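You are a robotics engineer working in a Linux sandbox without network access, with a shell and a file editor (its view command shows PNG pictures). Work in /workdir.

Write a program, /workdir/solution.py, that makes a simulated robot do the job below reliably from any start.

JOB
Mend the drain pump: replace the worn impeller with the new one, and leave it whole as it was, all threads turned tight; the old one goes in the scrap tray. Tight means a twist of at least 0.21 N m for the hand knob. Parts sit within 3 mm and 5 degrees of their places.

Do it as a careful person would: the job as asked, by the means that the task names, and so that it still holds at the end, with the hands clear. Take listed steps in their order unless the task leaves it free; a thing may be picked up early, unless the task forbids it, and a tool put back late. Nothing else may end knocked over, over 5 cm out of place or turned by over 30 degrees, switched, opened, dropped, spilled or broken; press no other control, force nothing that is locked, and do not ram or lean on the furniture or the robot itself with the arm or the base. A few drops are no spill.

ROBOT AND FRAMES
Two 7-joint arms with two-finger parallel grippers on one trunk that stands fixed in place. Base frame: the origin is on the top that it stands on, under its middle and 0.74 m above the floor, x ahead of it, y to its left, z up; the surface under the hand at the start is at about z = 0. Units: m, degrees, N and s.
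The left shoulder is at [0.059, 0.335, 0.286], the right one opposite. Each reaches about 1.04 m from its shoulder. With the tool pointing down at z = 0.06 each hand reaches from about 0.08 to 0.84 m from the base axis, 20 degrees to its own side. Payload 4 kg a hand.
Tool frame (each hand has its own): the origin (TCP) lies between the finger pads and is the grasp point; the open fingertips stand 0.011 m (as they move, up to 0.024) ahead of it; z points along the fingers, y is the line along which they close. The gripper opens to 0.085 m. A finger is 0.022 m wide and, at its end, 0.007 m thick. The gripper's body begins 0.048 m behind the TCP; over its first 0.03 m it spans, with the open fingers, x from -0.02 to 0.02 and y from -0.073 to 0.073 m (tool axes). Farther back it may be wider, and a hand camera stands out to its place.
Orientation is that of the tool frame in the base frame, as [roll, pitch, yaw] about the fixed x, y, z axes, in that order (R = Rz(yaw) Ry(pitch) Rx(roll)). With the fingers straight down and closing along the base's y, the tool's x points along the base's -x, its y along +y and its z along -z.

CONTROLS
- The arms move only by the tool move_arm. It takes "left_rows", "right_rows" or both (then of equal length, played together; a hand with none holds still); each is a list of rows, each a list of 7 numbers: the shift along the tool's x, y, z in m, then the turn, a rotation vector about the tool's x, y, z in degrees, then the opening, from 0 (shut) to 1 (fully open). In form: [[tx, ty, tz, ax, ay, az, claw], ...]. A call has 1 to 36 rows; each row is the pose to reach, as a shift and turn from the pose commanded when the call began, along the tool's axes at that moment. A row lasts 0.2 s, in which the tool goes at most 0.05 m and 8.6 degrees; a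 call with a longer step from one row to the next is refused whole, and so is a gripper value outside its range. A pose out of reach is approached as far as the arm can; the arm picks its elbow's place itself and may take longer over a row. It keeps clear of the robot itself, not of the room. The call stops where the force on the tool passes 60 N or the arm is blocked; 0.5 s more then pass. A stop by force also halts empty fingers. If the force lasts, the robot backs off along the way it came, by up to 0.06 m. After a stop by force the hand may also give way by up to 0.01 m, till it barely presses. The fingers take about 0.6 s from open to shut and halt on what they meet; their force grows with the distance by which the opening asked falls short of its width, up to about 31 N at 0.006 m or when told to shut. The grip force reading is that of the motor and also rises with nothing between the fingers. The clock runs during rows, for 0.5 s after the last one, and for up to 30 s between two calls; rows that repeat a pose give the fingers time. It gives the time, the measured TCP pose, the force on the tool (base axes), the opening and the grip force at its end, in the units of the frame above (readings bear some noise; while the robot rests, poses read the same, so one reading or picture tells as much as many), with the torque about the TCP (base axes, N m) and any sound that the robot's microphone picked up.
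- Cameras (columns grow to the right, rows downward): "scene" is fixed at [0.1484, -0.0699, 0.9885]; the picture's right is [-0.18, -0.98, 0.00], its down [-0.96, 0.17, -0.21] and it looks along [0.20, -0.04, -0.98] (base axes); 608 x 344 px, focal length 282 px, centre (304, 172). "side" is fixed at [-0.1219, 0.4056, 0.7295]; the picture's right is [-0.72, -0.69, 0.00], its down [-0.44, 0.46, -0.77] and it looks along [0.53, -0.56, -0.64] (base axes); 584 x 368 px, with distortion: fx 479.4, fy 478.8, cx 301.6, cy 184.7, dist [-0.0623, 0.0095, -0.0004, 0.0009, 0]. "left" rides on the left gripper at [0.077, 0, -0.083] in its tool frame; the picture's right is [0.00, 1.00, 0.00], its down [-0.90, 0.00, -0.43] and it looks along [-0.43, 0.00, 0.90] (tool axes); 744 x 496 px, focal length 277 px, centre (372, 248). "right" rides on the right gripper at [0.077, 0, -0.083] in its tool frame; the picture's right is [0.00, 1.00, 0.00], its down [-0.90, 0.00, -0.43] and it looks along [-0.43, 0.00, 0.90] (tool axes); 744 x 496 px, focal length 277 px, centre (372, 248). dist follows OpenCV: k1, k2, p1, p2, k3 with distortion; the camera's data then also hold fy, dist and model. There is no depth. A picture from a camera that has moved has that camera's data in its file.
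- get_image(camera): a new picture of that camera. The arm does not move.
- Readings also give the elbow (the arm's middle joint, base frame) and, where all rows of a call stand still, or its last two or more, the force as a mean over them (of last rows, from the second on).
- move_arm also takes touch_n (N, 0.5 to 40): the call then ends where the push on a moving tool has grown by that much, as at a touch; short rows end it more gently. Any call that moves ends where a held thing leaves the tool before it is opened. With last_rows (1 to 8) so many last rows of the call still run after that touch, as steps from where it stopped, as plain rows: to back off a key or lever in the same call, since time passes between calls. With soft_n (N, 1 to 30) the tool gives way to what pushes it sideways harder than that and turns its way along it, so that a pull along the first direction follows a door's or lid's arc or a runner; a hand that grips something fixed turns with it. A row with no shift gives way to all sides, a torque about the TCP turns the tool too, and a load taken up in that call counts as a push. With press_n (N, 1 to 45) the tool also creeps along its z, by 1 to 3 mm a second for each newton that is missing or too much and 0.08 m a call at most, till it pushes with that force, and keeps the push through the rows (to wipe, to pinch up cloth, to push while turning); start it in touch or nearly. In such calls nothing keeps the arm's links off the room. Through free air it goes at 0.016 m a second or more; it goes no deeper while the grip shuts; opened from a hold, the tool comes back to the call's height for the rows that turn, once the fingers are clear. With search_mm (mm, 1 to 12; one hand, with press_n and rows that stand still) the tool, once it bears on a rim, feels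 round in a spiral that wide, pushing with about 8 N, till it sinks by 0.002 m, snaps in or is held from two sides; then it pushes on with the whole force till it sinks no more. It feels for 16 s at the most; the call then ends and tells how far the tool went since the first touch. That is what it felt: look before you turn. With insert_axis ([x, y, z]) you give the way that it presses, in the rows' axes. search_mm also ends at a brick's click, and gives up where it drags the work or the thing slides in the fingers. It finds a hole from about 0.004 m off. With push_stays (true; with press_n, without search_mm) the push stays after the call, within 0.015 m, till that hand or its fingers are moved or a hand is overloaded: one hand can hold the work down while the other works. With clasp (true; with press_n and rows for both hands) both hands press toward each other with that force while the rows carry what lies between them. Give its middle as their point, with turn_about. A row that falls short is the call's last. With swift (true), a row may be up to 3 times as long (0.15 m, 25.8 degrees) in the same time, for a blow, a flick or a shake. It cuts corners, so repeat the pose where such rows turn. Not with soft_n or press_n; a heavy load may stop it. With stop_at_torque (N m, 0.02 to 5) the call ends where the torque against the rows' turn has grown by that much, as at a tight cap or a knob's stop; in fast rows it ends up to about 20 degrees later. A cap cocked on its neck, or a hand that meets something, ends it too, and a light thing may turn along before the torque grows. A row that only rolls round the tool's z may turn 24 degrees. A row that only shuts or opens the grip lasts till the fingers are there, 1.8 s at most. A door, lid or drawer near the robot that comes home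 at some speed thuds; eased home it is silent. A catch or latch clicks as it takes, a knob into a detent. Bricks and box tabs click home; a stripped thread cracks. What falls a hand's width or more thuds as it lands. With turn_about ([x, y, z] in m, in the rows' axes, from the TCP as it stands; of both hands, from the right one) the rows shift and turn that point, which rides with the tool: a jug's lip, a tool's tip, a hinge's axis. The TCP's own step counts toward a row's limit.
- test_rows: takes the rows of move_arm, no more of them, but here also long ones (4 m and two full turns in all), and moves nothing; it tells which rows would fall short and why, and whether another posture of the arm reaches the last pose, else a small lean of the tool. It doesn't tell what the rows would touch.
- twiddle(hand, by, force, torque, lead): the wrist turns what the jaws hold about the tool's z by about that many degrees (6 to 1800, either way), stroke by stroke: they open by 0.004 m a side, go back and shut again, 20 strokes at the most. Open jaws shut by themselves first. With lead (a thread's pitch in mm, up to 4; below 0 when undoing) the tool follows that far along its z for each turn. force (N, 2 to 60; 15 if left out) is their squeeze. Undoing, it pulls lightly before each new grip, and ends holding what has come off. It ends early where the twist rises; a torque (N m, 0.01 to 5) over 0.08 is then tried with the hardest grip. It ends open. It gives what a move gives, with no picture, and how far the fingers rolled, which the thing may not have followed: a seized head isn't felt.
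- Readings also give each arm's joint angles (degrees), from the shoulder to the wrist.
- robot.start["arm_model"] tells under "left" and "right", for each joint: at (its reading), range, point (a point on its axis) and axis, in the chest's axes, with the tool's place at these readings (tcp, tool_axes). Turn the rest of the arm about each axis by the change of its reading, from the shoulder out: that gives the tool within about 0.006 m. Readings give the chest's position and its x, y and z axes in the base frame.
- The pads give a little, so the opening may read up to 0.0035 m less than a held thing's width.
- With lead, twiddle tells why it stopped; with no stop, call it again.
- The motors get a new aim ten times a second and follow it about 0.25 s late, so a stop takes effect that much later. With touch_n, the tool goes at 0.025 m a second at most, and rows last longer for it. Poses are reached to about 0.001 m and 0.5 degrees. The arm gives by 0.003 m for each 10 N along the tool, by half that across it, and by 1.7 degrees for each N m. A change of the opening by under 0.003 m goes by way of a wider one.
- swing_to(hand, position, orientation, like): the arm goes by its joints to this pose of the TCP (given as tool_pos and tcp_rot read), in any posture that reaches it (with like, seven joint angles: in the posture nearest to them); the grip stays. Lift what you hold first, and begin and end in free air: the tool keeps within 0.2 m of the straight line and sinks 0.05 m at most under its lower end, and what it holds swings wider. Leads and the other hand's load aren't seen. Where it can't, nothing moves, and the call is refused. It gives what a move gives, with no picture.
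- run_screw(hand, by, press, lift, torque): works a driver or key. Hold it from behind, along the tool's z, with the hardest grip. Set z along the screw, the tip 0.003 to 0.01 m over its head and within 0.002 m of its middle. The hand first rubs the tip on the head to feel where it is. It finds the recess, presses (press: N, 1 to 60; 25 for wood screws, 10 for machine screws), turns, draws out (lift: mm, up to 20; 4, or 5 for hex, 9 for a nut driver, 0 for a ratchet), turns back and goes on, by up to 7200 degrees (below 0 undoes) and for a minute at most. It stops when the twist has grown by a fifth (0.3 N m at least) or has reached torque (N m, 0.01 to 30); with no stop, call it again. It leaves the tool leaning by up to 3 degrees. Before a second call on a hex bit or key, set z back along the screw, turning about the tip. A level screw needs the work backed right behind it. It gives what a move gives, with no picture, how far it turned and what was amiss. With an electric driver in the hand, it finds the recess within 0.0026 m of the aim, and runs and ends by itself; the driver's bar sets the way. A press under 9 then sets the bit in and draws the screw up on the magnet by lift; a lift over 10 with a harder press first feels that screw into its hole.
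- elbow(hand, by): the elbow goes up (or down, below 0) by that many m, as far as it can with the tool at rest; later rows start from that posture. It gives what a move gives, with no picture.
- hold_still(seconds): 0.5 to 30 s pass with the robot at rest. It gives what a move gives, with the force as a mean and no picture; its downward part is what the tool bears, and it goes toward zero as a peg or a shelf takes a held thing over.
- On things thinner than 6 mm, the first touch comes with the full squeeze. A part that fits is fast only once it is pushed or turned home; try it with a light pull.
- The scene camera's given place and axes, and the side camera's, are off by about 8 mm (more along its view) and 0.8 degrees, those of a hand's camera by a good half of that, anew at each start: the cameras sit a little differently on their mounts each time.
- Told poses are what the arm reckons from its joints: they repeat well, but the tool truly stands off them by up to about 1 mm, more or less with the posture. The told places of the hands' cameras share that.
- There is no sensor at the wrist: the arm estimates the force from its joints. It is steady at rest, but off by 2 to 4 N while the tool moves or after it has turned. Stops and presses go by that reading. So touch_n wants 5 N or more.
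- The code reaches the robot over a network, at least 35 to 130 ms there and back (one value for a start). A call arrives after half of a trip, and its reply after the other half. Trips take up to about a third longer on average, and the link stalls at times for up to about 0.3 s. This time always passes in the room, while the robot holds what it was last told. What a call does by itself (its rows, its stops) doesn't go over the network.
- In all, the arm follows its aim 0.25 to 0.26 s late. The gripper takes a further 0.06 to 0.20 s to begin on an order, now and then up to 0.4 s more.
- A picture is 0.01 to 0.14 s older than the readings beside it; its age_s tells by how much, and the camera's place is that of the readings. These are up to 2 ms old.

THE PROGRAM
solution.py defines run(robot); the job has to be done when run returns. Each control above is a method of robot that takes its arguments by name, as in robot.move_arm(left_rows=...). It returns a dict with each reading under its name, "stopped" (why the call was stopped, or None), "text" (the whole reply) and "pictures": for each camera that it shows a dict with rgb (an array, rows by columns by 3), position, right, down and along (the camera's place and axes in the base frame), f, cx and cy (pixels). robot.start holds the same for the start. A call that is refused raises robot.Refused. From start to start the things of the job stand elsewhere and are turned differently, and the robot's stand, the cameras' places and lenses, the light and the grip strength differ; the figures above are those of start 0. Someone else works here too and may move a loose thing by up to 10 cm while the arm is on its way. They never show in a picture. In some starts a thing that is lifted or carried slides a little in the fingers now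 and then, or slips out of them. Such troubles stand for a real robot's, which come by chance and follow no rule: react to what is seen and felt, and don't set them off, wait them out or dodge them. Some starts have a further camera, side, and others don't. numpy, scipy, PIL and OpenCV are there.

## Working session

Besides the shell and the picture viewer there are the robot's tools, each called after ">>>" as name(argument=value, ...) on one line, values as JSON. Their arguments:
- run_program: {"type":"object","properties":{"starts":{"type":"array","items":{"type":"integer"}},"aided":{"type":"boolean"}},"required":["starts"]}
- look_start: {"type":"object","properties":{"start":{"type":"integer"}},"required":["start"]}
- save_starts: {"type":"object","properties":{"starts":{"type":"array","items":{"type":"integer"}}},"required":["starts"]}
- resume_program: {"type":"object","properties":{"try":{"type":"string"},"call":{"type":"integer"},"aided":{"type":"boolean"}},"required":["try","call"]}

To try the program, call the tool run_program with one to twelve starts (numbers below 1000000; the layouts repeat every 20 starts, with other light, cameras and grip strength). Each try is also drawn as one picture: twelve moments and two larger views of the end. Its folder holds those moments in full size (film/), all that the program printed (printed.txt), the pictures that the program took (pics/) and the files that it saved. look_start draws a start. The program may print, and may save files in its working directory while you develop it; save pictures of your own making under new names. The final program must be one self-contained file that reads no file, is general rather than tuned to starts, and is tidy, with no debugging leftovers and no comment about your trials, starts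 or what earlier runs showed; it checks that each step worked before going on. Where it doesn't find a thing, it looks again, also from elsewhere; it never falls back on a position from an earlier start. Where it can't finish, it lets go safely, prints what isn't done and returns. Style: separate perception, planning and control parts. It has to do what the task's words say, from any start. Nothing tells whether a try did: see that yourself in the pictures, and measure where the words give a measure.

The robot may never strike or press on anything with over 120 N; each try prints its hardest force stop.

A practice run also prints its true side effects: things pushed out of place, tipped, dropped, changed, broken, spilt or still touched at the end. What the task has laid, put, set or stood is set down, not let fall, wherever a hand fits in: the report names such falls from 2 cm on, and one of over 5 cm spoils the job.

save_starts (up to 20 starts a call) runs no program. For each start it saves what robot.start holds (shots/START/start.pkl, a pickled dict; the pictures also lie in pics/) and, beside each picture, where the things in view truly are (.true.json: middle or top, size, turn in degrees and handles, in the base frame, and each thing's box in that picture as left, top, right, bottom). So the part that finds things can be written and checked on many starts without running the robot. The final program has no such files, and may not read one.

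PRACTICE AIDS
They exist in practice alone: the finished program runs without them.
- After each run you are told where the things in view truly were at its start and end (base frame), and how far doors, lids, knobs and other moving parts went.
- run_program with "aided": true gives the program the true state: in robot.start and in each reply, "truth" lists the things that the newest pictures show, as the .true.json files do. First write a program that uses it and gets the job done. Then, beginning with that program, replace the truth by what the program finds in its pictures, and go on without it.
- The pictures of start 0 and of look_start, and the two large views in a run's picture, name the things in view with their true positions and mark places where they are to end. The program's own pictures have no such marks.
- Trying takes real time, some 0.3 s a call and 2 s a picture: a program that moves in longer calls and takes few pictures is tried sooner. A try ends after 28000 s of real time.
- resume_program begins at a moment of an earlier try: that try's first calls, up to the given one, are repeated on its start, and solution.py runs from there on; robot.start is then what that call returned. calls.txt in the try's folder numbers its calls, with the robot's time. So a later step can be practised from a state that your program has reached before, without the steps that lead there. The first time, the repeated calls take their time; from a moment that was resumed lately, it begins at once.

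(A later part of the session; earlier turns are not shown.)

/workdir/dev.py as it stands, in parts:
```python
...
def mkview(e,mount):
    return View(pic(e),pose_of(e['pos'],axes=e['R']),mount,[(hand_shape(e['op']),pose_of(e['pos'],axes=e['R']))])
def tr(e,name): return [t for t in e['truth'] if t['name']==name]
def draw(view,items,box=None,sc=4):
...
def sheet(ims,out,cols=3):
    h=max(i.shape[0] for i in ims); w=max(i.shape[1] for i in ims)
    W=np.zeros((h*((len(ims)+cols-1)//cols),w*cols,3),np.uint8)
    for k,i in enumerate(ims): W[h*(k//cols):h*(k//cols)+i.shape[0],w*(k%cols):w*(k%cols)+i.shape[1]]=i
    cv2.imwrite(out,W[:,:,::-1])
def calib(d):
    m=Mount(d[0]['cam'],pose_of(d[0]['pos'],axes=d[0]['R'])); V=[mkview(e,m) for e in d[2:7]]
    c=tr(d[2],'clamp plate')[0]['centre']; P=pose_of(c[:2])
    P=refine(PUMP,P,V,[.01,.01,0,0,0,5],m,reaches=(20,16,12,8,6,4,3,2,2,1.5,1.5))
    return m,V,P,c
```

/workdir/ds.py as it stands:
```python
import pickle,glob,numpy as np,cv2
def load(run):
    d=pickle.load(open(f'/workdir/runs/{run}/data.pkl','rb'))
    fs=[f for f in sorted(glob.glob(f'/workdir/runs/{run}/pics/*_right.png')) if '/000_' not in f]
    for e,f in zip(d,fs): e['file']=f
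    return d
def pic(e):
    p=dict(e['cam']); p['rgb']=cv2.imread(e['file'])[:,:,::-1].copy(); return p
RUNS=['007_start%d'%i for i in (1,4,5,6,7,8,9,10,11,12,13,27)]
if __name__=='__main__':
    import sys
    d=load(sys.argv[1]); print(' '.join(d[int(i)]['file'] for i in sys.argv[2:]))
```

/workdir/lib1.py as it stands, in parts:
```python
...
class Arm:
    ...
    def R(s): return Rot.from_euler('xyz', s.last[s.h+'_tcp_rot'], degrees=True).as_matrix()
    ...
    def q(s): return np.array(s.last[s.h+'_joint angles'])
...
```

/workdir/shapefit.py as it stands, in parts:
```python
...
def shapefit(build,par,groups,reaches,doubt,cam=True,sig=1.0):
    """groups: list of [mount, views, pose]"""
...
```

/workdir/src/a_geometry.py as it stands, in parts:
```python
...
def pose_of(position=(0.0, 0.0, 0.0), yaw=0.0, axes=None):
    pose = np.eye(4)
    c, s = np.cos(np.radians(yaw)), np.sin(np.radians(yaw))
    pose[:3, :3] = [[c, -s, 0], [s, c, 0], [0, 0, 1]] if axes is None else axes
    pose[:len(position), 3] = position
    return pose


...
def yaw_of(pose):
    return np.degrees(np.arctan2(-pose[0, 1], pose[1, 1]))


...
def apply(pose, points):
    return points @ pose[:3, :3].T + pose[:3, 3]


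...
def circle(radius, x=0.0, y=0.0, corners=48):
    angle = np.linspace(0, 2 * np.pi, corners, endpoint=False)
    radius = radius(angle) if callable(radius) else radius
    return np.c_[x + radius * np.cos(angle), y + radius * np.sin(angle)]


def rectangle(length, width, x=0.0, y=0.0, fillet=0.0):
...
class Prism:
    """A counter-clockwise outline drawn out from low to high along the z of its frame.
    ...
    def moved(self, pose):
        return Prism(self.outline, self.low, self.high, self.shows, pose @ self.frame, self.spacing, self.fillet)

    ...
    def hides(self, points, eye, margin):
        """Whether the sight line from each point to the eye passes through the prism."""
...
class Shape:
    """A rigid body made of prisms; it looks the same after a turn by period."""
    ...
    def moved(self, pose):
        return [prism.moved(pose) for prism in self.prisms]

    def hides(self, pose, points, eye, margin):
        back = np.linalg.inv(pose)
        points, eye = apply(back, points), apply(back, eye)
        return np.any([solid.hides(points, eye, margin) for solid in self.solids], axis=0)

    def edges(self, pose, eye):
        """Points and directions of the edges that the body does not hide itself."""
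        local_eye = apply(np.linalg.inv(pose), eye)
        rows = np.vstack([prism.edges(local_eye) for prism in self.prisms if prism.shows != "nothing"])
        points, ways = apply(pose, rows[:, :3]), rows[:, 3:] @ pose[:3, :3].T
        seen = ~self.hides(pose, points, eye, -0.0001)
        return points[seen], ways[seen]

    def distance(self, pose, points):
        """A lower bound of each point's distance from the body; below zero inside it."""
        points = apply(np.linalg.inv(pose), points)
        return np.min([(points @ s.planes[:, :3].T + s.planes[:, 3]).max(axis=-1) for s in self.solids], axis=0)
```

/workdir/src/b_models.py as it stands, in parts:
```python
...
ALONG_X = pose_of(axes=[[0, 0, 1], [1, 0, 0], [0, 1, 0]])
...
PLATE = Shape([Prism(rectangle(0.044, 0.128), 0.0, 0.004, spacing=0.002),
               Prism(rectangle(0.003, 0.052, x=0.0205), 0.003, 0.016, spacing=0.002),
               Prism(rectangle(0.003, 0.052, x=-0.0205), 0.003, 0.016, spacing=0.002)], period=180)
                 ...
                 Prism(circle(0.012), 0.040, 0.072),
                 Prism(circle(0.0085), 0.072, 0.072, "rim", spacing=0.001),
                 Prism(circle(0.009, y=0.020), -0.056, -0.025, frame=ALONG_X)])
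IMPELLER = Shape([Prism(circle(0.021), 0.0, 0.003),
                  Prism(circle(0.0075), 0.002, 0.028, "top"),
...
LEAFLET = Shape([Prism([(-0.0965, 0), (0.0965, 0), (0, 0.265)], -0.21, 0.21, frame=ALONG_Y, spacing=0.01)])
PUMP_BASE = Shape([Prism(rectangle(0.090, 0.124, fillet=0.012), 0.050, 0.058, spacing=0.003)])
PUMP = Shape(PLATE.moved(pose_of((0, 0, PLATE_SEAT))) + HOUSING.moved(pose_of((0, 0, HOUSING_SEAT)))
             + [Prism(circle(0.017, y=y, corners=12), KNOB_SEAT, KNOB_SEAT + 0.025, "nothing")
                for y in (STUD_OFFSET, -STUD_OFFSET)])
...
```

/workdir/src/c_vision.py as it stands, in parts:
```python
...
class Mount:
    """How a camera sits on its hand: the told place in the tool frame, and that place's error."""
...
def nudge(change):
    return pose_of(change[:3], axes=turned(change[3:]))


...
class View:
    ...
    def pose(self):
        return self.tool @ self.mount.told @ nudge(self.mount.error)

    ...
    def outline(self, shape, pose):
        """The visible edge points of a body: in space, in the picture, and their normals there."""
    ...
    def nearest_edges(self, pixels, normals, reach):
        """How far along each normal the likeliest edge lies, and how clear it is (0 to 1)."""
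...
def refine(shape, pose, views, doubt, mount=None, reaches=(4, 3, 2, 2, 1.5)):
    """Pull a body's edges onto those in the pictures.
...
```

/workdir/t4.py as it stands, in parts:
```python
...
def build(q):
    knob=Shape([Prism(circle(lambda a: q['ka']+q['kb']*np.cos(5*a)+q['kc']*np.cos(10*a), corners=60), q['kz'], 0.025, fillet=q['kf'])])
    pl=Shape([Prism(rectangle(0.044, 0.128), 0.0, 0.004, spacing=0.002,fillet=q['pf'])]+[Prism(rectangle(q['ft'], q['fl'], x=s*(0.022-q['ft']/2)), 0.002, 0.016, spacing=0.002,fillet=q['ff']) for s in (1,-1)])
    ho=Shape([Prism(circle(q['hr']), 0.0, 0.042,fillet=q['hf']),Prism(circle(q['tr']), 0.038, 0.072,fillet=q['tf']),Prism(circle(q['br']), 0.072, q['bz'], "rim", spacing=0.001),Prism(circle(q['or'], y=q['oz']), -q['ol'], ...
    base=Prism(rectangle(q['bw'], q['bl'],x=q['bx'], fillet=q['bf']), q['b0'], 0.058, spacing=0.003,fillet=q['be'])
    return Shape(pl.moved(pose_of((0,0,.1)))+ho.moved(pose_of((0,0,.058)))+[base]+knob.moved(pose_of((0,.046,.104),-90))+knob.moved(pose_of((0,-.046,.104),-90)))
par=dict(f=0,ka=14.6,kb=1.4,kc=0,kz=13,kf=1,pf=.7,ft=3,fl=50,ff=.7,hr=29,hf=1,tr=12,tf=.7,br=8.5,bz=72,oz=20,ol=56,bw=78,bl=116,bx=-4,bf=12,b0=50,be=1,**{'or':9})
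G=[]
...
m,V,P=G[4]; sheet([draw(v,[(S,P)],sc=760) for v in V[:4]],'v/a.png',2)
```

```bash
cd /workdir && python3 - <<'E'
s=open('src/a_geometry.py').read()
old=s[s.index('        local_eye = apply(np.linalg.inv(pose), eye)'):s.index('    def distance(self')]
s=s.replace(old,'''        eye = apply(np.linalg.inv(pose), eye)
        edges = {prism: prism.edges(eye) for prism in self.prisms if prism.shows != "nothing"}
        owners = np.repeat(list(edges), [len(rows) for rows in edges.values()])
        rows = np.vstack(list(edges.values()))
        hidden = np.any([solid.hides(rows[:, :3], eye, 0.0001) & (owners != solid) for solid in self.solids], axis=0)
        return apply(pose, rows[~hidden, :3]), rows[~hidden, 3:] @ pose[:3, :3].T

''')
open('src/a_geometry.py','w').write(s)
s=open('ds.py').read()
s=s.replace("pics/*_right.png')) if '/000_' not in f]","pics/*t.png')) if '/000_' not in f]")
s=s.replace("if __name__","R8=['008_start%d'%i for i in (0,1,2,3,4,5,8,10,13,15,17,19)]\nif __name__")
open('ds.py','w').write(s)
s=open('dev.py').read()
s=s.replace("d[0]['cam'],pose_of(d[0]['pos'],axes=d[0]['R'])","d[1]['cam'],pose_of(d[1]['pos'],axes=d[1]['R'])")
s=s.replace("    P=refine(PUMP,P,V,","    m.error[:3]=E0.get(d[0]['file'].split('/')[3][4:],np.zeros(3))\n    P=refine(PUMP,P,V,").replace("reaches=(20,16,12,8,6,4,3,2,2,1.5,1.5)","reaches=(20,20,16,16,12,12,8,8,6,6,4,4,3,2,2,1.5,1.5)")
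s+="E0={}\n"
open('dev.py','w').write(s)
s=open('src/b_models.py').read()
s=s.replace('circle(0.0085), 0.072, 0.072,','circle(0.0083), 0.072, 0.0722,').replace('y=0.020), -0.056','y=0.017), -0.056')
s=s.replace('rectangle(0.090, 0.124, fillet=0.012), 0.050, 0.058','rectangle(0.080, 0.116, x=-0.004, fillet=0.012), 0.052, 0.058').replace("PUMP = Shape(PLATE","PUMP = Shape(PUMP_BASE.prisms + PLATE")
open('src/b_models.py','w').write(s)
s=open('t4.py').read()
s=s.replace("RUNS","R8").replace("q['bz']","0.0722").replace("bz=72,oz=20","oz=17").replace("bw=78","bw=80").replace("b0=50","b0=52").replace("kz=13","kz=12").replace("q['ff'])","q['pf'])").replace("ff=.7,","")
open('t4.py','w').write(s)
E
time python3 t4.py
```

```text
5 0.466 {'f': -0.45, 'ka': 14.68, 'kb': 1.46, 'kc': 0.04, 'kz': 10.97, 'kf': 1.5, 'pf': 0.55, 'ft': 2.82, 'fl': 50.91, 'hr': 29.27, 'hf': 0.92, 'tr': 12.14, 'tf': 2.41, 'br': 8.29, 'oz': 16.74, 'ol': 56.01, 'bw': 79.74, 'bl': 115.78, 'bx': -4.07, 'bf': 11.91, 'b0': 52.63, 'be': 0.85, 'or': 8.97}
4 0.325 {'f': -1.34, 'ka': 14.7, 'kb': 1.48, 'kc': 0.04, 'kz': 10.77, 'kf': 1.59, 'pf': 0.54, 'ft': 2.8, 'fl': 51.13, 'hr': 29.41, 'hf': 0.88, 'tr': 12.18, 'tf': 2.67, 'br': 8.27, 'oz': 16.61, 'ol': 56.08, 'bw': 79.8, 'bl': 115.85, 'bx': -4.09, 'bf': 11.9, 'b0': 52.78, 'be': 0.94, 'or': 8.98}
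3 0.296 {'f': -1.83, 'ka': 14.71, 'kb': 1.49, 'kc': 0.04, 'kz': 10.73, 'kf': 1.62, 'pf': 0.55, 'ft': 2.82, 'fl': 51.2, 'hr': 29.46, 'hf': 0.78, 'tr': 12.2, 'tf': 2.71, 'br': 8.27, 'oz': 16.53, 'ol': 56.13, 'bw': 79.9, 'bl': 115.99, 'bx': -4.09, 'bf': 11.99, 'b0': 52.81, 'be': 1.09, 'or': 8.99}
2 0.278 {'f': -1.91, 'ka': 14.71, 'kb': 1.49, 'kc': 0.04, 'kz': 10.72, 'kf': 1.63, 'pf': 0.57, 'ft': 2.86, 'fl': 51.22, 'hr': 29.48, 'hf': 0.76, 'tr': 12.2, 'tf': 2.71, 'br': 8.27, 'oz': 16.5, 'ol': 56.15, 'bw': 79.87, 'bl': 115.95, 'bx': -4.08, 'bf': 11.93, 'b0': 52.67, 'be': 1.03, 'or': 9.0}
2 0.278 {'f': -1.93, 'ka': 14.71, 'kb': 1.5, 'kc': 0.04, 'kz': 10.71, 'kf': 1.63, 'pf': 0.59, 'ft': 2.88, 'fl': 51.22, 'hr': 29.48, 'hf': 0.74, 'tr': 12.2, 'tf': 2.71, 'br': 8.27, 'oz': 16.49, 'ol': 56.15, 'bw': 79.86, 'bl': 115.93, 'bx': -4.07, 'bf': 11.91, 'b0': 52.58, 'be': 1.0, 'or': 9.01}
1.5 0.269 {'f': -1.84, 'ka': 14.71, 'kb': 1.5, 'kc': 0.03, 'kz': 10.7, 'kf': 1.64, 'pf': 0.61, 'ft': 2.91, 'fl': 51.22, 'hr': 29.48, 'hf': 0.73, 'tr': 12.2, 'tf': 2.7, 'br': 8.27, 'oz': 16.49, 'ol': 56.15, 'bw': 79.84, 'bl': 115.9, 'bx': -4.06, 'bf': 11.89, 'b0': 52.42, 'be': 0.97, 'or': 9.02}
008_start0 [325.36   1.  ] 0.05 [ 1.38  3.37  9.14  0.41 -0.42  0.03]
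008_start1 [325.01  99.81] -0.08 [ 1.24  1.59 -3.88  0.14  0.01  0.03]
008_start2 [275.25  49.58] -0.27 [ 0.11  6.79 -4.63  0.3  -0.42  0.5 ]
008_start3 [325.08   0.05] 0.07 [ 2.81 -0.11  6.32 -0.11  0.   -0.32]
008_start4 [325.14  49.79] -0.02 [-2.96  5.04 -8.15 -0.13 -0.45  0.52]
008_start5 [224.97 149.81] 0.12 [-2.18 -0.27  4.85  0.38  0.04 -0.05]
008_start8 [324.53 149.56] 0.13 [ 5.56 -1.93  8.2  -0.31  0.25  0.74]
008_start10 [224.86 149.89] 0.07 [ 0.44  4.3   5.58 -0.42  0.23  0.27]
008_start13 [324.72  50.48] -0.15 [-1.05  0.13 -0.5  -0.05  0.14  0.41]
008_start15 [325.   200.07] 0.05 [ 4.87 -1.17 -4.58 -0.4  -0.26  0.11]
008_start17 [324.97  -0.19] 0.47 [-1.29  0.01 13.42  0.08  0.07 -0.71]
008_start19 [275.31 199.69] 0.07 [-3.12 -0.69  1.18 -0.32 -0.24 -0.11]
real	0m44.639s
user	0m50.974s
sys	0m0.651s
```

View /workdir/v/a.png

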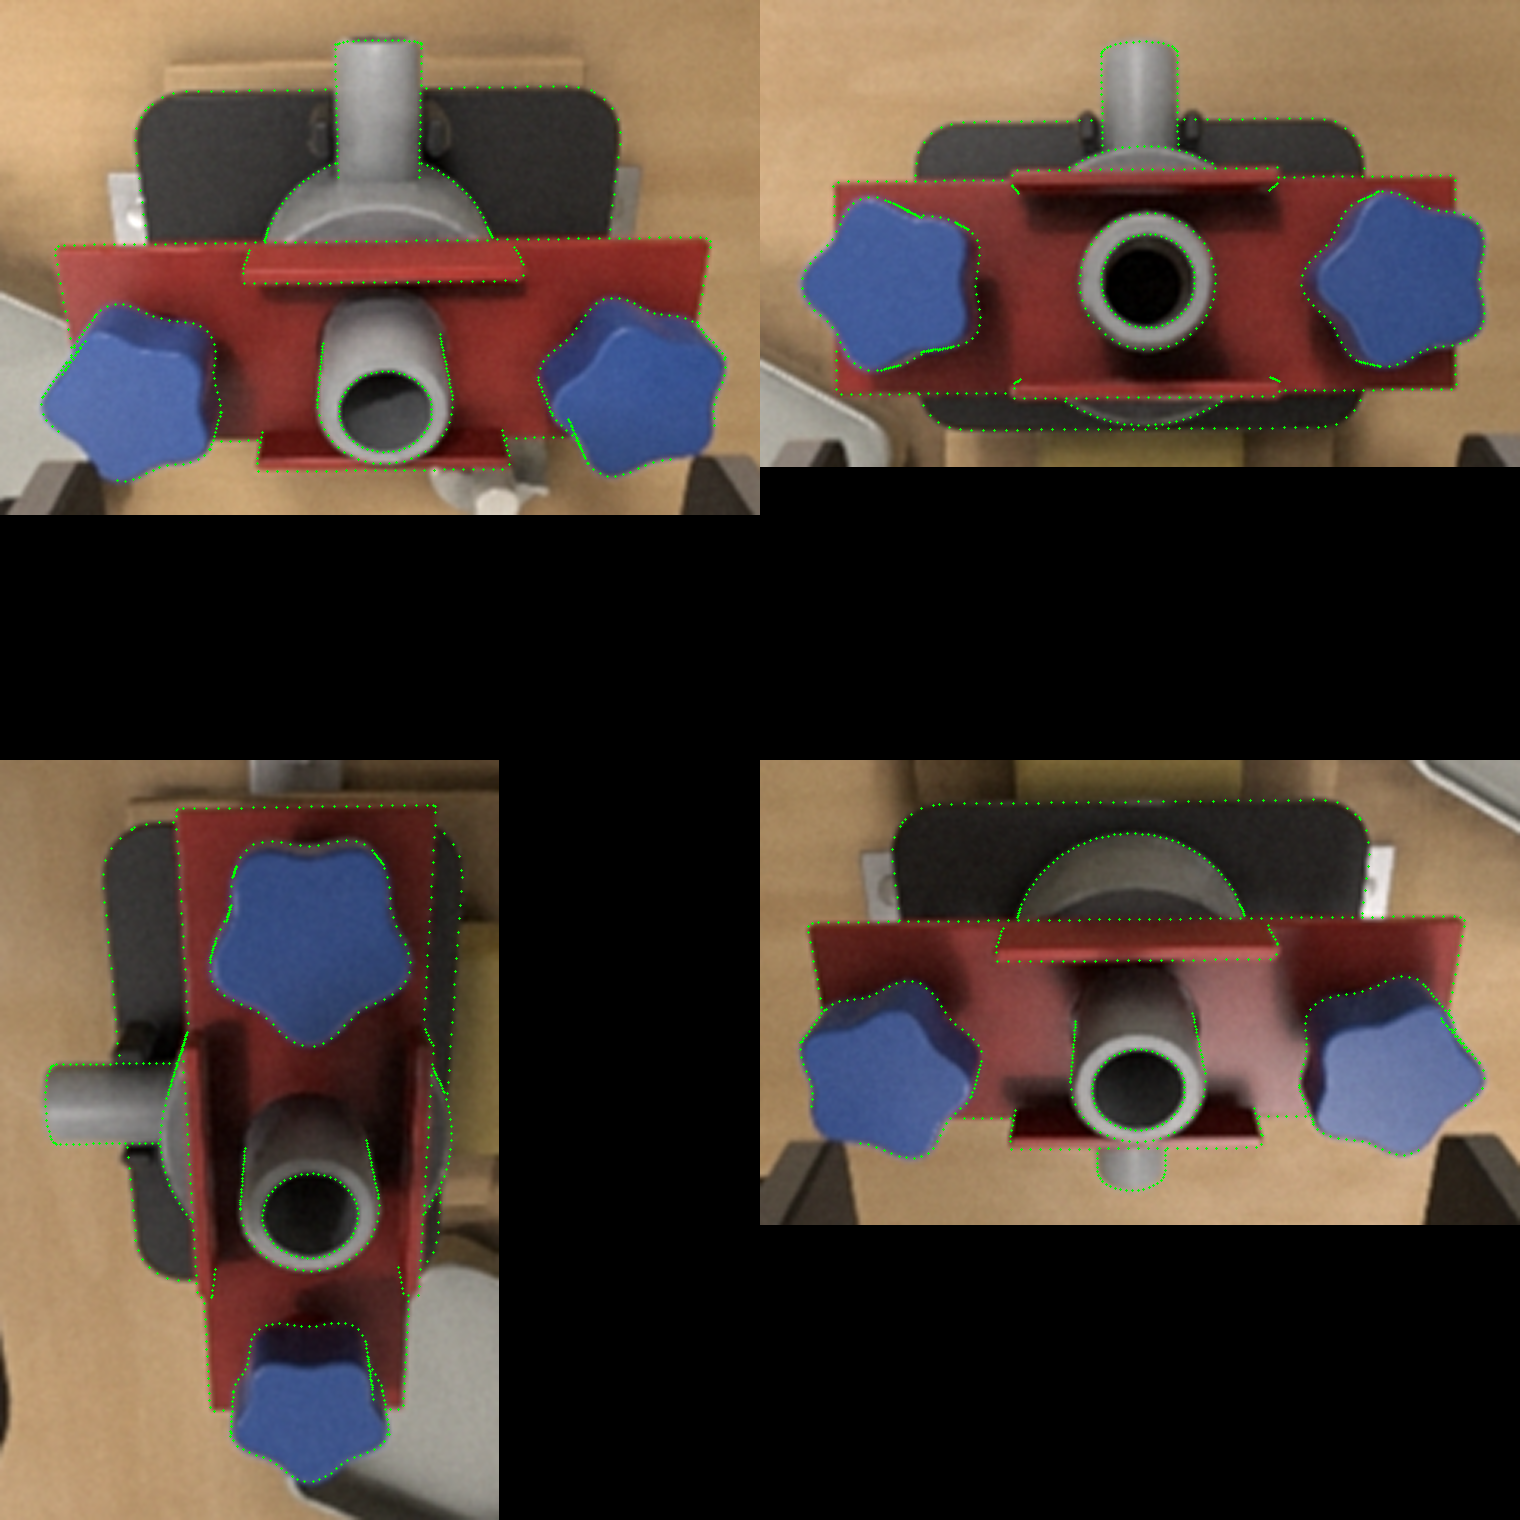

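```bash
cd /workdir && python3 - <<'E'
s=open('src/b_models.py').read()
a=s.index('KNOB = '); b=s.index('IMPELLER = Shape')
s=s[:a]+'''KNOB = Shape([Prism(circle(lambda a: 0.0147 + 0.0015 * np.cos(5 * a), corners=60), 0.0108, 0.025,
                    spacing=0.001, fillet=0.0016),
              Prism(circle(0.009), 0.0, 0.010, "nothing")], period=72)
PLATE = Shape([Prism(rectangle(0.044, 0.128), 0.0, 0.004, spacing=0.002, fillet=0.0006)]
              + [Prism(rectangle(0.003, 0.051, x=x), 0.002, 0.016, spacing=0.002, fillet=0.0006)
                 for x in (0.0205, -0.0205)], period=180)
HOUSING = Shape([Prism(circle(0.0293), 0.0, 0.042, fillet=0.0007),
                 Prism(circle(0.0121), 0.038, 0.072, fillet=0.002),
                 Prism(circle(0.0083), 0.072, 0.0722, "rim", spacing=0.001),
                 Prism(circle(0.009, y=0.0165), -0.056, -0.025, frame=ALONG_X)])
'''+s[b:]
s=s.replace("0.052, 0.058, spacing=0.003)","0.0524, 0.058, spacing=0.003, fillet=0.001)")
open('src/b_models.py','w').write(s)
E
cat > t5.py <<'E'
from shapefit import *
M={}
for r in RUNS+R8:
    if 'start8' in r: E0['start8']=np.array([5.5,-2,8])*1e-3
    m,V,P,c=calib(load(r)); M[r]=m.error; print(r,(P[:2,3]-c[:2])*1000,round(yaw_of(P),2),m.error*[1e3,1e3,1e3,1,1,1])
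pickle.dump(M,open('mounts.pkl','wb'))
E
python3 t5.py
cat >> dev.py <<'E'
def mount(r,d):
    m=Mount(d[1]['cam'],pose_of(d[1]['pos'],axes=d[1]['R'])); m.error=pickle.load(open('/workdir/mounts.pkl','rb'))[r]; return m
def tpose(e,name,near=None):
    T=tr(e,name)
    if not T: return None
    t=min(T,key=lambda t:np.linalg.norm(np.array(t['centre'][:2])-e['pos'][:2]))
    P=pose_of((*t['centre'][:2],t['foot_top_z'][0]),t['yaw']+(0 if 'knob' in name else 90))
    return P@pose_of((0.0138,0)) if 'housing' in name else P
E
cat > t6.py <<'E'
from shapefit import *
def groups(runs,tags,name,shape,doubt):
    G=[]
    for r in runs:
        d=load(r); m=mount(r,d)
        for e in d:
            if e['tag'] in tags:
                P=tpose(e,name)
                if P is None or (np.linalg.norm(P[:2,3]-e['pos'][:2])>0.02 and name!='leaflet'): continue
                v=mkview(e,m); G.append([m,[v],P])
    return G
ims=[]
def go(build,par,runs,tags,name,reaches=(4,3,2,2,1.5),doubt=[.0003,.0003,0,0,0,.5],sig=1):
    G=groups(runs,tags,name,None,None); S=shapefit(build,par,G,reaches,doubt,cam=False,sig=sig)
    for m,V,P in G[3:9:2]: ims.append(draw(V[0],[(S,P)],sc=500))
go(lambda q:Shape([Prism(circle(q['r']),0,q['t'],fillet=.0005),Prism(circle(q['h']),.002,.028,'top',fillet=q['hf'])]+[Prism(rectangle(q['vl'],q['vt']),.002,q['vh'],'top',frame=pose_of(yaw=y)) for y in (0,90)]),
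   dict(r=21,t=3,h=7.5,hf=1.5,vl=41,vt=3,vh=13),RUNS,('find new','over new'),'new impeller')
go(lambda q:Shape([Prism(circle(q['hr']), 0.0, 0.042,'top',fillet=q['hf']),Prism(circle(q['tr']), 0.038, 0.072,fillet=q['tf']),Prism(circle(q['br']), 0.072, q['bz'], "rim", spacing=0.001),Prism(circle(0.009, y=q['oz']), -q['ol'], -0.025, frame=ALONG_X)]),
   dict(hr=29.3,hf=.8,tr=12.1,tf=2,br=8.3,bz=72.2,oz=16.5,ol=56),RUNS,('parked housing','over housing'),'pump housing',(3,2,1.5))
go(lambda q:Shape([Prism(rectangle(q['w'],q['w'],fillet=q['c']),.0,q['z'],'rim',spacing=.003),Prism(rectangle(q['w2'],q['w2'],fillet=q['c2']),.0,q['z'],'rim',spacing=.003),Prism(circle(.01),0,.001,'nothing')]),
   dict(w=110,c=12,z=23.5,w2=104,c2=9),R8,('tray',),'scrap tray')
sheet(ims,'v/a.png',3)
E
python3 t6.py
```

```text
007_start1 [ 0.02 -0.14] 0.1 [ 1.45  1.54 -5.75  0.04 -0.02 -0.02]
007_start4 [ 0.16 -0.04] 0.39 [-3.36  4.16 -9.39 -0.18 -0.23  0.18]
007_start5 [ 0.13 -0.09] 0.28 [-2.61 -0.27  3.88  0.31  0.15 -0.13]
007_start6 [-0.11 -0.04] -0.12 [-1.94 -0.22 -2.39  0.2   0.04 -0.1 ]
007_start7 [-0.62  0.64] 0.28 [ 2.21 -0.7  -8.72 -0.09 -0.53 -0.1 ]
007_start8 [-0.55 -0.39] 0.38 [ 5.08 -2.11  7.06 -0.3   0.34  0.45]
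007_start9 [-0.    0.97] -0.19 [-3.89  0.8  -5.83 -0.57  0.03  0.08]
007_start10 [-0.03 -0.09] 0.03 [-0.16  4.62  4.98 -0.37  0.31  0.24]
007_start11 [-0.02  0.51] -0.18 [-2.94  1.07  3.48  0.03  0.31 -0.26]
007_start12 [-0.11 -0.07] -0.08 [-4.23 -1.26 -5.05 -0.25  0.14 -0.14]
007_start13 [-0.22  0.35] -0.03 [-1.35 -0.05 -1.4  -0.09  0.2   0.23]
007_start27 [-0.01  0.35] -0.16 [-0.75  0.81  0.38 -0.04 -0.18 -0.39]
008_start0 [0.38 1.02] -0.04 [ 1.37  3.34  8.05  0.37 -0.41  0.1 ]
008_start1 [ 0.03 -0.18] -0.06 [ 1.22  1.46 -5.21  0.08  0.02 -0.02]
008_start2 [ 0.25 -0.38] 0.27 [-0.61  6.83 -5.93  0.28 -0.19  0.01]
008_start3 [0.09 0.06] -0.1 [ 3.02 -0.17  5.19 -0.15 -0.07 -0.16]
008_start4 [ 0.16 -0.2 ] 0.37 [-3.24  5.08 -9.52 -0.15 -0.34  0.18]
008_start5 [-0.03 -0.19] 0.1 [-2.1  -0.4   3.66  0.32  0.01 -0.02]
008_start8 [-0.5  -0.46] 0.4 [ 5.19 -1.99  6.86 -0.33  0.37  0.48]
008_start10 [-0.14 -0.1 ] 0.07 [ 0.45  4.54  4.48 -0.35  0.23  0.27]
008_start13 [-0.27  0.47] -0.03 [-1.    0.08 -1.66 -0.09  0.13  0.3 ]
008_start15 [0.03 0.08] 0.14 [ 4.86 -1.27 -5.92 -0.43 -0.25  0.04]
008_start17 [-0.03 -0.13] 0.13 [-1.   -0.12 12.11  0.03 -0.03 -0.39]
008_start19 [ 0.29 -0.28] 0.06 [-3.06 -0.72  0.03 -0.35 -0.26 -0.08]
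4 0.701 {'r': 20.85, 't': 3.73, 'h': 7.49, 'hf': 1.53, 'vl': 41.02, 'vt': 2.83, 'vh': 12.64}
3 0.372 {'r': 20.83, 't': 3.9, 'h': 7.49, 'hf': 1.7, 'vl': 41.02, 'vt': 2.85, 'vh': 12.51}
2 0.307 {'r': 20.86, 't': 3.83, 'h': 7.51, 'hf': 1.91, 'vl': 41.04, 'vt': 2.88, 'vh': 12.42}
2 0.277 {'r': 20.89, 't': 3.75, 'h': 7.51, 'hf': 2.06, 'vl': 41.06, 'vt': 2.89, 'vh': 12.35}
1.5 0.249 {'r': 20.91, 't': 3.65, 'h': 7.52, 'hf': 2.22, 'vl': 41.08, 'vt': 2.91, 'vh': 12.27}
3 0.549 {'hr': 29.17, 'hf': 0.26, 'tr': 12.0, 'tf': 1.58, 'br': 8.27, 'bz': 72.76, 'oz': 17.49, 'ol': 55.72}
2 0.242 {'hr': 29.14, 'hf': 0.13, 'tr': 11.99, 'tf': 1.46, 'br': 8.27, 'bz': 72.92, 'oz': 17.71, 'ol': 55.58}
1.5 0.198 {'hr': 29.14, 'hf': 0.1, 'tr': 11.99, 'tf': 1.41, 'br': 8.27, 'bz': 72.97, 'oz': 17.76, 'ol': 55.51}
4 0.892 {'w': 109.04, 'c': 12.63, 'z': 23.39, 'w2': 104.73, 'c2': 11.69}
3 0.389 {'w': 109.03, 'c': 13.19, 'z': 23.38, 'w2': 104.88, 'c2': 12.29}
2 0.292 {'w': 109.15, 'c': 13.54, 'z': 23.49, 'w2': 104.87, 'c2': 12.36}
2 0.268 {'w': 109.23, 'c': 13.77, 'z': 23.52, 'w2': 104.87, 'c2': 12.38}
1.5 0.251 {'w': 109.28, 'c': 13.86, 'z': 23.54, 'w2': 104.85, 'c2': 12.35}
```

View /workdir/v/a.png

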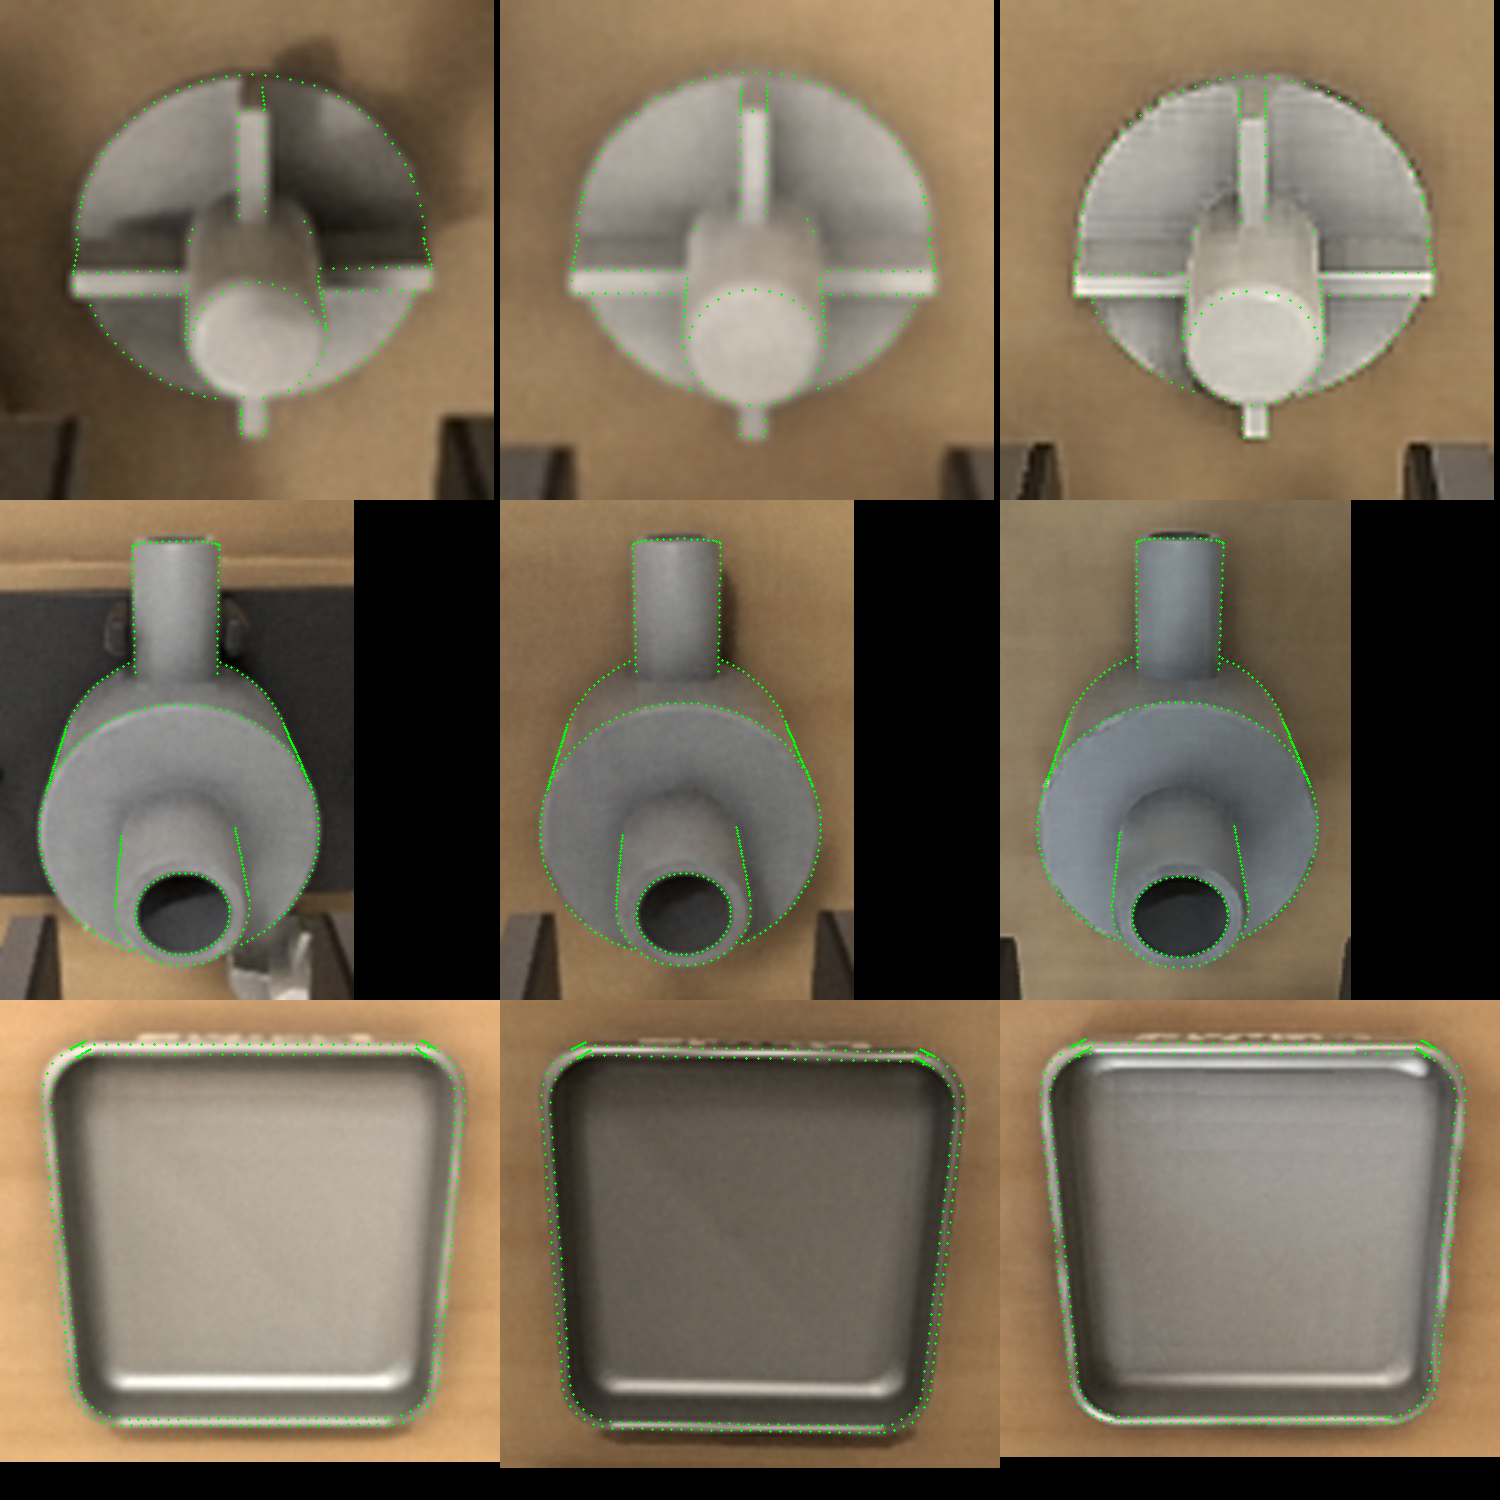

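```bash
cd /workdir && cat > t2.py <<'E'
from dev import *
from scipy.optimize import least_squares
for r in R8:
    d=load(r); m=mount(r,d); V=[mkview(e,m) for e in d[1:] if e['tag'] in ('overview','calib','tray','new')]
    c=tr(d[2],'clamp plate')[0]['centre']; P=pose_of(c[:2]); e0=m.error.copy()
    P=refine(PUMP,P,V,[.01,.01,0,0,0,5],m,reaches=(3,2,2,1.5,1.5))
    obs=[]
    for v in V:
        pts,px,n=v.outline(PUMP,P)
        if len(pts)<30: continue
        o,w=v.nearest_edges(px,n,2); k=w>.4
        obs.append((apply(np.linalg.inv(P),pts[k]),(px+o[:,None]*n)[k],n[k],v))
    def res(x,mask):
        x=x*mask; R=[]
        for X,u,n,v in obs:
            C=v.tool@m.told@nudge(m.error+x[:6]*[1e-3,1e-3,1e-3,1,1,1]); L=apply(np.linalg.inv(C)@P@nudge(x[6:12]*[1e-3,1e-3,0,0,0,1]),X)
            q=L[:,:2]/L[:,2:]; q=q*(1+x[13]*.01*(q**2).sum(1,keepdims=True))
            R.append(((v.middle+x[14:16]+v.focal*(1+.01*x[12])*q-u)*n).sum(1))
        return np.r_[np.concatenate(R),x*.01]
    out=''
    for mask in ([1]*12+[0]*4,[1]*13+[0]*3,[1]*14+[0]*2):
        s=least_squares(res,np.zeros(16),args=(np.array(mask),),loss='soft_l1',f_scale=.3)
        out+=' | %.3f %s dz %.2f'%(np.median(np.abs(s.fun)),s.x[12:sum(mask)],s.x[2])
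    print(r,(P[:2,3]-c[:2])*1000,(m.error-e0)*[1e3,1e3,1e3,1,1,1],out)
E
python3 t2.py
```

```text
008_start0 [0.37 1.03] [ 0.15  0.24 -0.42  0.06 -0.05 -0.11]  | 0.322 [] dz -0.04 | 0.322 [0.05] dz -0.12 | 0.315 [-0.17 -0.18] dz 0.41
008_start1 [ 0.05 -0.15] [ 0.16  0.17  0.16  0.06 -0.04  0.04]  | 0.411 [] dz 0.24 | 0.407 [-0.19] dz 0.56 | 0.403 [-0.1   0.11] dz 0.31
008_start2 [ 0.29 -0.42] [ 0.2   0.35  0.02  0.12 -0.08  0.27]  | 0.332 [] dz 0.08 | 0.333 [0.13] dz -0.17 | 0.325 [ 0.1  -0.21] dz 0.08
008_start3 [0.08 0.05] [-0.15  0.42 -0.01  0.15  0.05 -0.11]  | 0.266 [] dz -0.02 | 0.259 [-0.35] dz 0.58 | 0.260 [-0.35 -0.  ] dz 0.59
008_start4 [ 0.17 -0.19] [ 0.51  0.18  0.41  0.07 -0.17  0.32]  | 0.317 [] dz 0.06 | 0.305 [-0.29] dz 0.45 | 0.300 [-0.19  0.14] dz 0.15
008_start5 [-0.02 -0.17] [ 0.06  0.13  0.19  0.06 -0.01  0.09]  | 0.223 [] dz 0.01 | 0.223 [0.02] dz -0.02 | 0.220 [-0.11  0.13] dz 0.09
008_start8 [-0.46 -0.43] [ 0.45 -0.07 -0.02 -0.02 -0.14  0.17]  | 0.366 [] dz 0.41 | 0.367 [0.05] dz 0.33 | 0.369 [0.04 0.05] dz 0.31
008_start10 [-0.12 -0.12] [-0.02 -0.26  0.01 -0.08  0.    0.02]  | 0.234 [] dz -0.01 | 0.229 [-0.3] dz 0.47 | 0.229 [-0.38  0.07] dz 0.55
008_start13 [-0.26  0.44] [-0.03  0.08  0.01  0.03  0.01 -0.1 ]  | 0.236 [] dz -0.01 | 0.237 [-0.15] dz 0.24 | 0.234 [-0.13  0.04] dz 0.16
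008_start15 [0.03 0.07] [ 0.05  0.26  0.37  0.08 -0.02  0.07]  | 0.347 [] dz 0.09 | 0.333 [-0.36] dz 0.68 | 0.320 [-0.37  0.19] dz 0.51
008_start17 [-0.01 -0.15] [ 0.11  0.4   0.45  0.14 -0.04  0.15]  | 0.331 [] dz 0.09 | 0.325 [-0.31] dz 0.51 | 0.325 [-0.28  0.03] dz 0.44
008_start19 [ 0.27 -0.27] [ 0.1   0.05 -0.11  0.02 -0.03  0.04]  | 0.294 [] dz 0.01 | 0.293 [0.26] dz -0.38 | 0.294 [0.26 0.04] dz -0.41
```

```bash
cd /workdir && cat > t4.py <<'E'
from shapefit import *
def build(q):
    knob=Shape([Prism(circle(lambda a: q['ka']+q['kb']*np.cos(5*a), corners=60), q['kz'], q['kt'], fillet=q['kf'])])
    pl=Shape([Prism(rectangle(q['pw'], q['pl']), 0.0, 0.004, spacing=0.002,fillet=q['pf'])]+[Prism(rectangle(q['ft'], q['fl'], x=s*(q['pw']/2-q['ft']/2)), 0.002, q['fh'], spacing=0.002,fillet=q['pf']) for s in (1,-1)])
    ho=Shape([Prism(circle(q['hr']), 0.0, 0.042,fillet=q['hf']),Prism(circle(q['tr']), 0.038, q['bz'],fillet=q['tf']),Prism(circle(q['br']), 0.08, q['bz'], "rim", spacing=0.001),Prism(circle(0.009, y=q['oz']), -q['ol'], -0.025, frame=ALONG_X)])
    base=Prism(rectangle(q['bw'], q['bl'],x=-.004, fillet=.012), q['b0'], 0.058, spacing=0.003,fillet=q['be'])
    return Shape(pl.moved(pose_of((0,0,q['pz'])))+ho.moved(pose_of((0,0,.058)))+[base]+knob.moved(pose_of((0,.046,.104),-90))+knob.moved(pose_of((0,-.046,.104),-90)))
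par=dict(ka=14.6,kb=1.5,kz=11,kt=25,kf=1.5,pw=44,pl=128,pz=100,fh=16,pf=.6,ft=3,fl=51,hr=29,hf=.7,tr=12,tf=1.5,br=8.3,bz=72,oz=17,ol=56,bw=80,bl=116,b0=52.4,be=1)
G=[]
for r in R8:
    d=load(r); m=mount(r,d); P=pose_of(tr(d[2],'clamp plate')[0]['centre'][:2]); G.append([m,[mkview(e,m) for e in d[1:8]],P])
S=shapefit(build,par,G,(4,3,2,2,1.5,1.5),[.01,.01,0,0,0,5],sig=.3)
for r,(m,V,P) in zip(R8,G): print(r,P[:2,3]*1000,round(yaw_of(P),2),m.error*[1e3,1e3,1e3,1,1,1])
E
python3 t4.py
```

```text
4 0.508 {'ka': 14.7, 'kb': 1.47, 'kz': 10.63, 'kt': 24.98, 'kf': 1.7, 'pw': 44.04, 'pl': 127.85, 'pz': 99.86, 'fh': 15.89, 'pf': 0.54, 'ft': 2.96, 'fl': 51.08, 'hr': 29.3, 'hf': 0.9, 'tr': 12.14, 'tf': 2.19, 'br': 8.3, 'bz': 71.81, 'oz': 16.71, 'ol': 56.03, 'bw': 79.69, 'bl': 115.79, 'b0': 52.04, 'be': 1.01}
3 0.331 {'ka': 14.72, 'kb': 1.47, 'kz': 10.58, 'kt': 24.9, 'kf': 1.69, 'pw': 44.05, 'pl': 127.81, 'pz': 99.8, 'fh': 15.85, 'pf': 0.53, 'ft': 2.98, 'fl': 51.14, 'hr': 29.41, 'hf': 0.9, 'tr': 12.18, 'tf': 2.14, 'br': 8.3, 'bz': 71.58, 'oz': 16.56, 'ol': 56.05, 'bw': 79.66, 'bl': 115.77, 'b0': 51.9, 'be': 1.04}
2 0.3 {'ka': 14.73, 'kb': 1.48, 'kz': 10.62, 'kt': 24.85, 'kf': 1.64, 'pw': 44.04, 'pl': 127.82, 'pz': 99.8, 'fh': 15.82, 'pf': 0.55, 'ft': 3.02, 'fl': 51.15, 'hr': 29.44, 'hf': 0.82, 'tr': 12.2, 'tf': 2.05, 'br': 8.3, 'bz': 71.47, 'oz': 16.54, 'ol': 56.07, 'bw': 79.67, 'bl': 115.76, 'b0': 51.9, 'be': 1.04}
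2 0.291 {'ka': 14.74, 'kb': 1.48, 'kz': 10.62, 'kt': 24.86, 'kf': 1.67, 'pw': 44.04, 'pl': 127.83, 'pz': 99.8, 'fh': 15.81, 'pf': 0.54, 'ft': 3.04, 'fl': 51.16, 'hr': 29.45, 'hf': 0.79, 'tr': 12.21, 'tf': 2.04, 'br': 8.3, 'bz': 71.44, 'oz': 16.54, 'ol': 56.08, 'bw': 79.67, 'bl': 115.76, 'b0': 51.9, 'be': 1.04}
1.5 0.285 {'ka': 14.74, 'kb': 1.49, 'kz': 10.66, 'kt': 24.84, 'kf': 1.64, 'pw': 44.03, 'pl': 127.85, 'pz': 99.82, 'fh': 15.81, 'pf': 0.55, 'ft': 3.05, 'fl': 51.16, 'hr': 29.45, 'hf': 0.75, 'tr': 12.21, 'tf': 1.99, 'br': 8.3, 'bz': 71.42, 'oz': 16.57, 'ol': 56.09, 'bw': 79.68, 'bl': 115.77, 'b0': 51.95, 'be': 1.03}
1.5 0.283 {'ka': 14.75, 'kb': 1.49, 'kz': 10.67, 'kt': 24.85, 'kf': 1.65, 'pw': 44.02, 'pl': 127.86, 'pz': 99.82, 'fh': 15.8, 'pf': 0.54, 'ft': 3.06, 'fl': 51.16, 'hr': 29.45, 'hf': 0.74, 'tr': 12.21, 'tf': 1.98, 'br': 8.3, 'bz': 71.42, 'oz': 16.58, 'ol': 56.09, 'bw': 79.69, 'bl': 115.77, 'b0': 51.97, 'be': 1.02}
008_start0 [325.37   0.98] 0.34 [ 1.28  2.97  8.22  0.26 -0.39 -0.28]
008_start1 [324.99  99.8 ] -0.04 [ 1.22  1.48 -4.76  0.11  0.02  0.01]
008_start2 [275.29  49.52] -0.07 [-0.33  7.08 -5.77  0.39 -0.3   0.3 ]
008_start3 [325.08   0.03] 0.17 [ 2.67 -0.11  5.39 -0.1   0.04 -0.4 ]
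008_start4 [325.16  49.76] -0.02 [-2.77  5.11 -9.11 -0.1  -0.51  0.49]
008_start5 [224.95 149.8 ] 0.05 [-2.11 -0.41  3.95  0.35  0.02  0.03]
008_start8 [324.51 149.56] 0.09 [ 5.7  -1.96  7.34 -0.31  0.21  0.76]
008_start10 [224.87 149.88] 0.02 [ 0.45  4.25  4.64 -0.42  0.22  0.31]
008_start13 [324.72  50.45] 0.0 [-1.07  0.12 -1.46 -0.04  0.14  0.25]
008_start15 [325.   200.06] -0.04 [ 4.8  -1.22 -5.52 -0.4  -0.24  0.2 ]
008_start17 [324.98  -0.23] 0.08 [-0.96  0.09 12.55  0.13 -0.06 -0.33]
008_start19 [275.28 199.68] -0.02 [-3.05 -0.74  0.31 -0.32 -0.26 -0.02]
```

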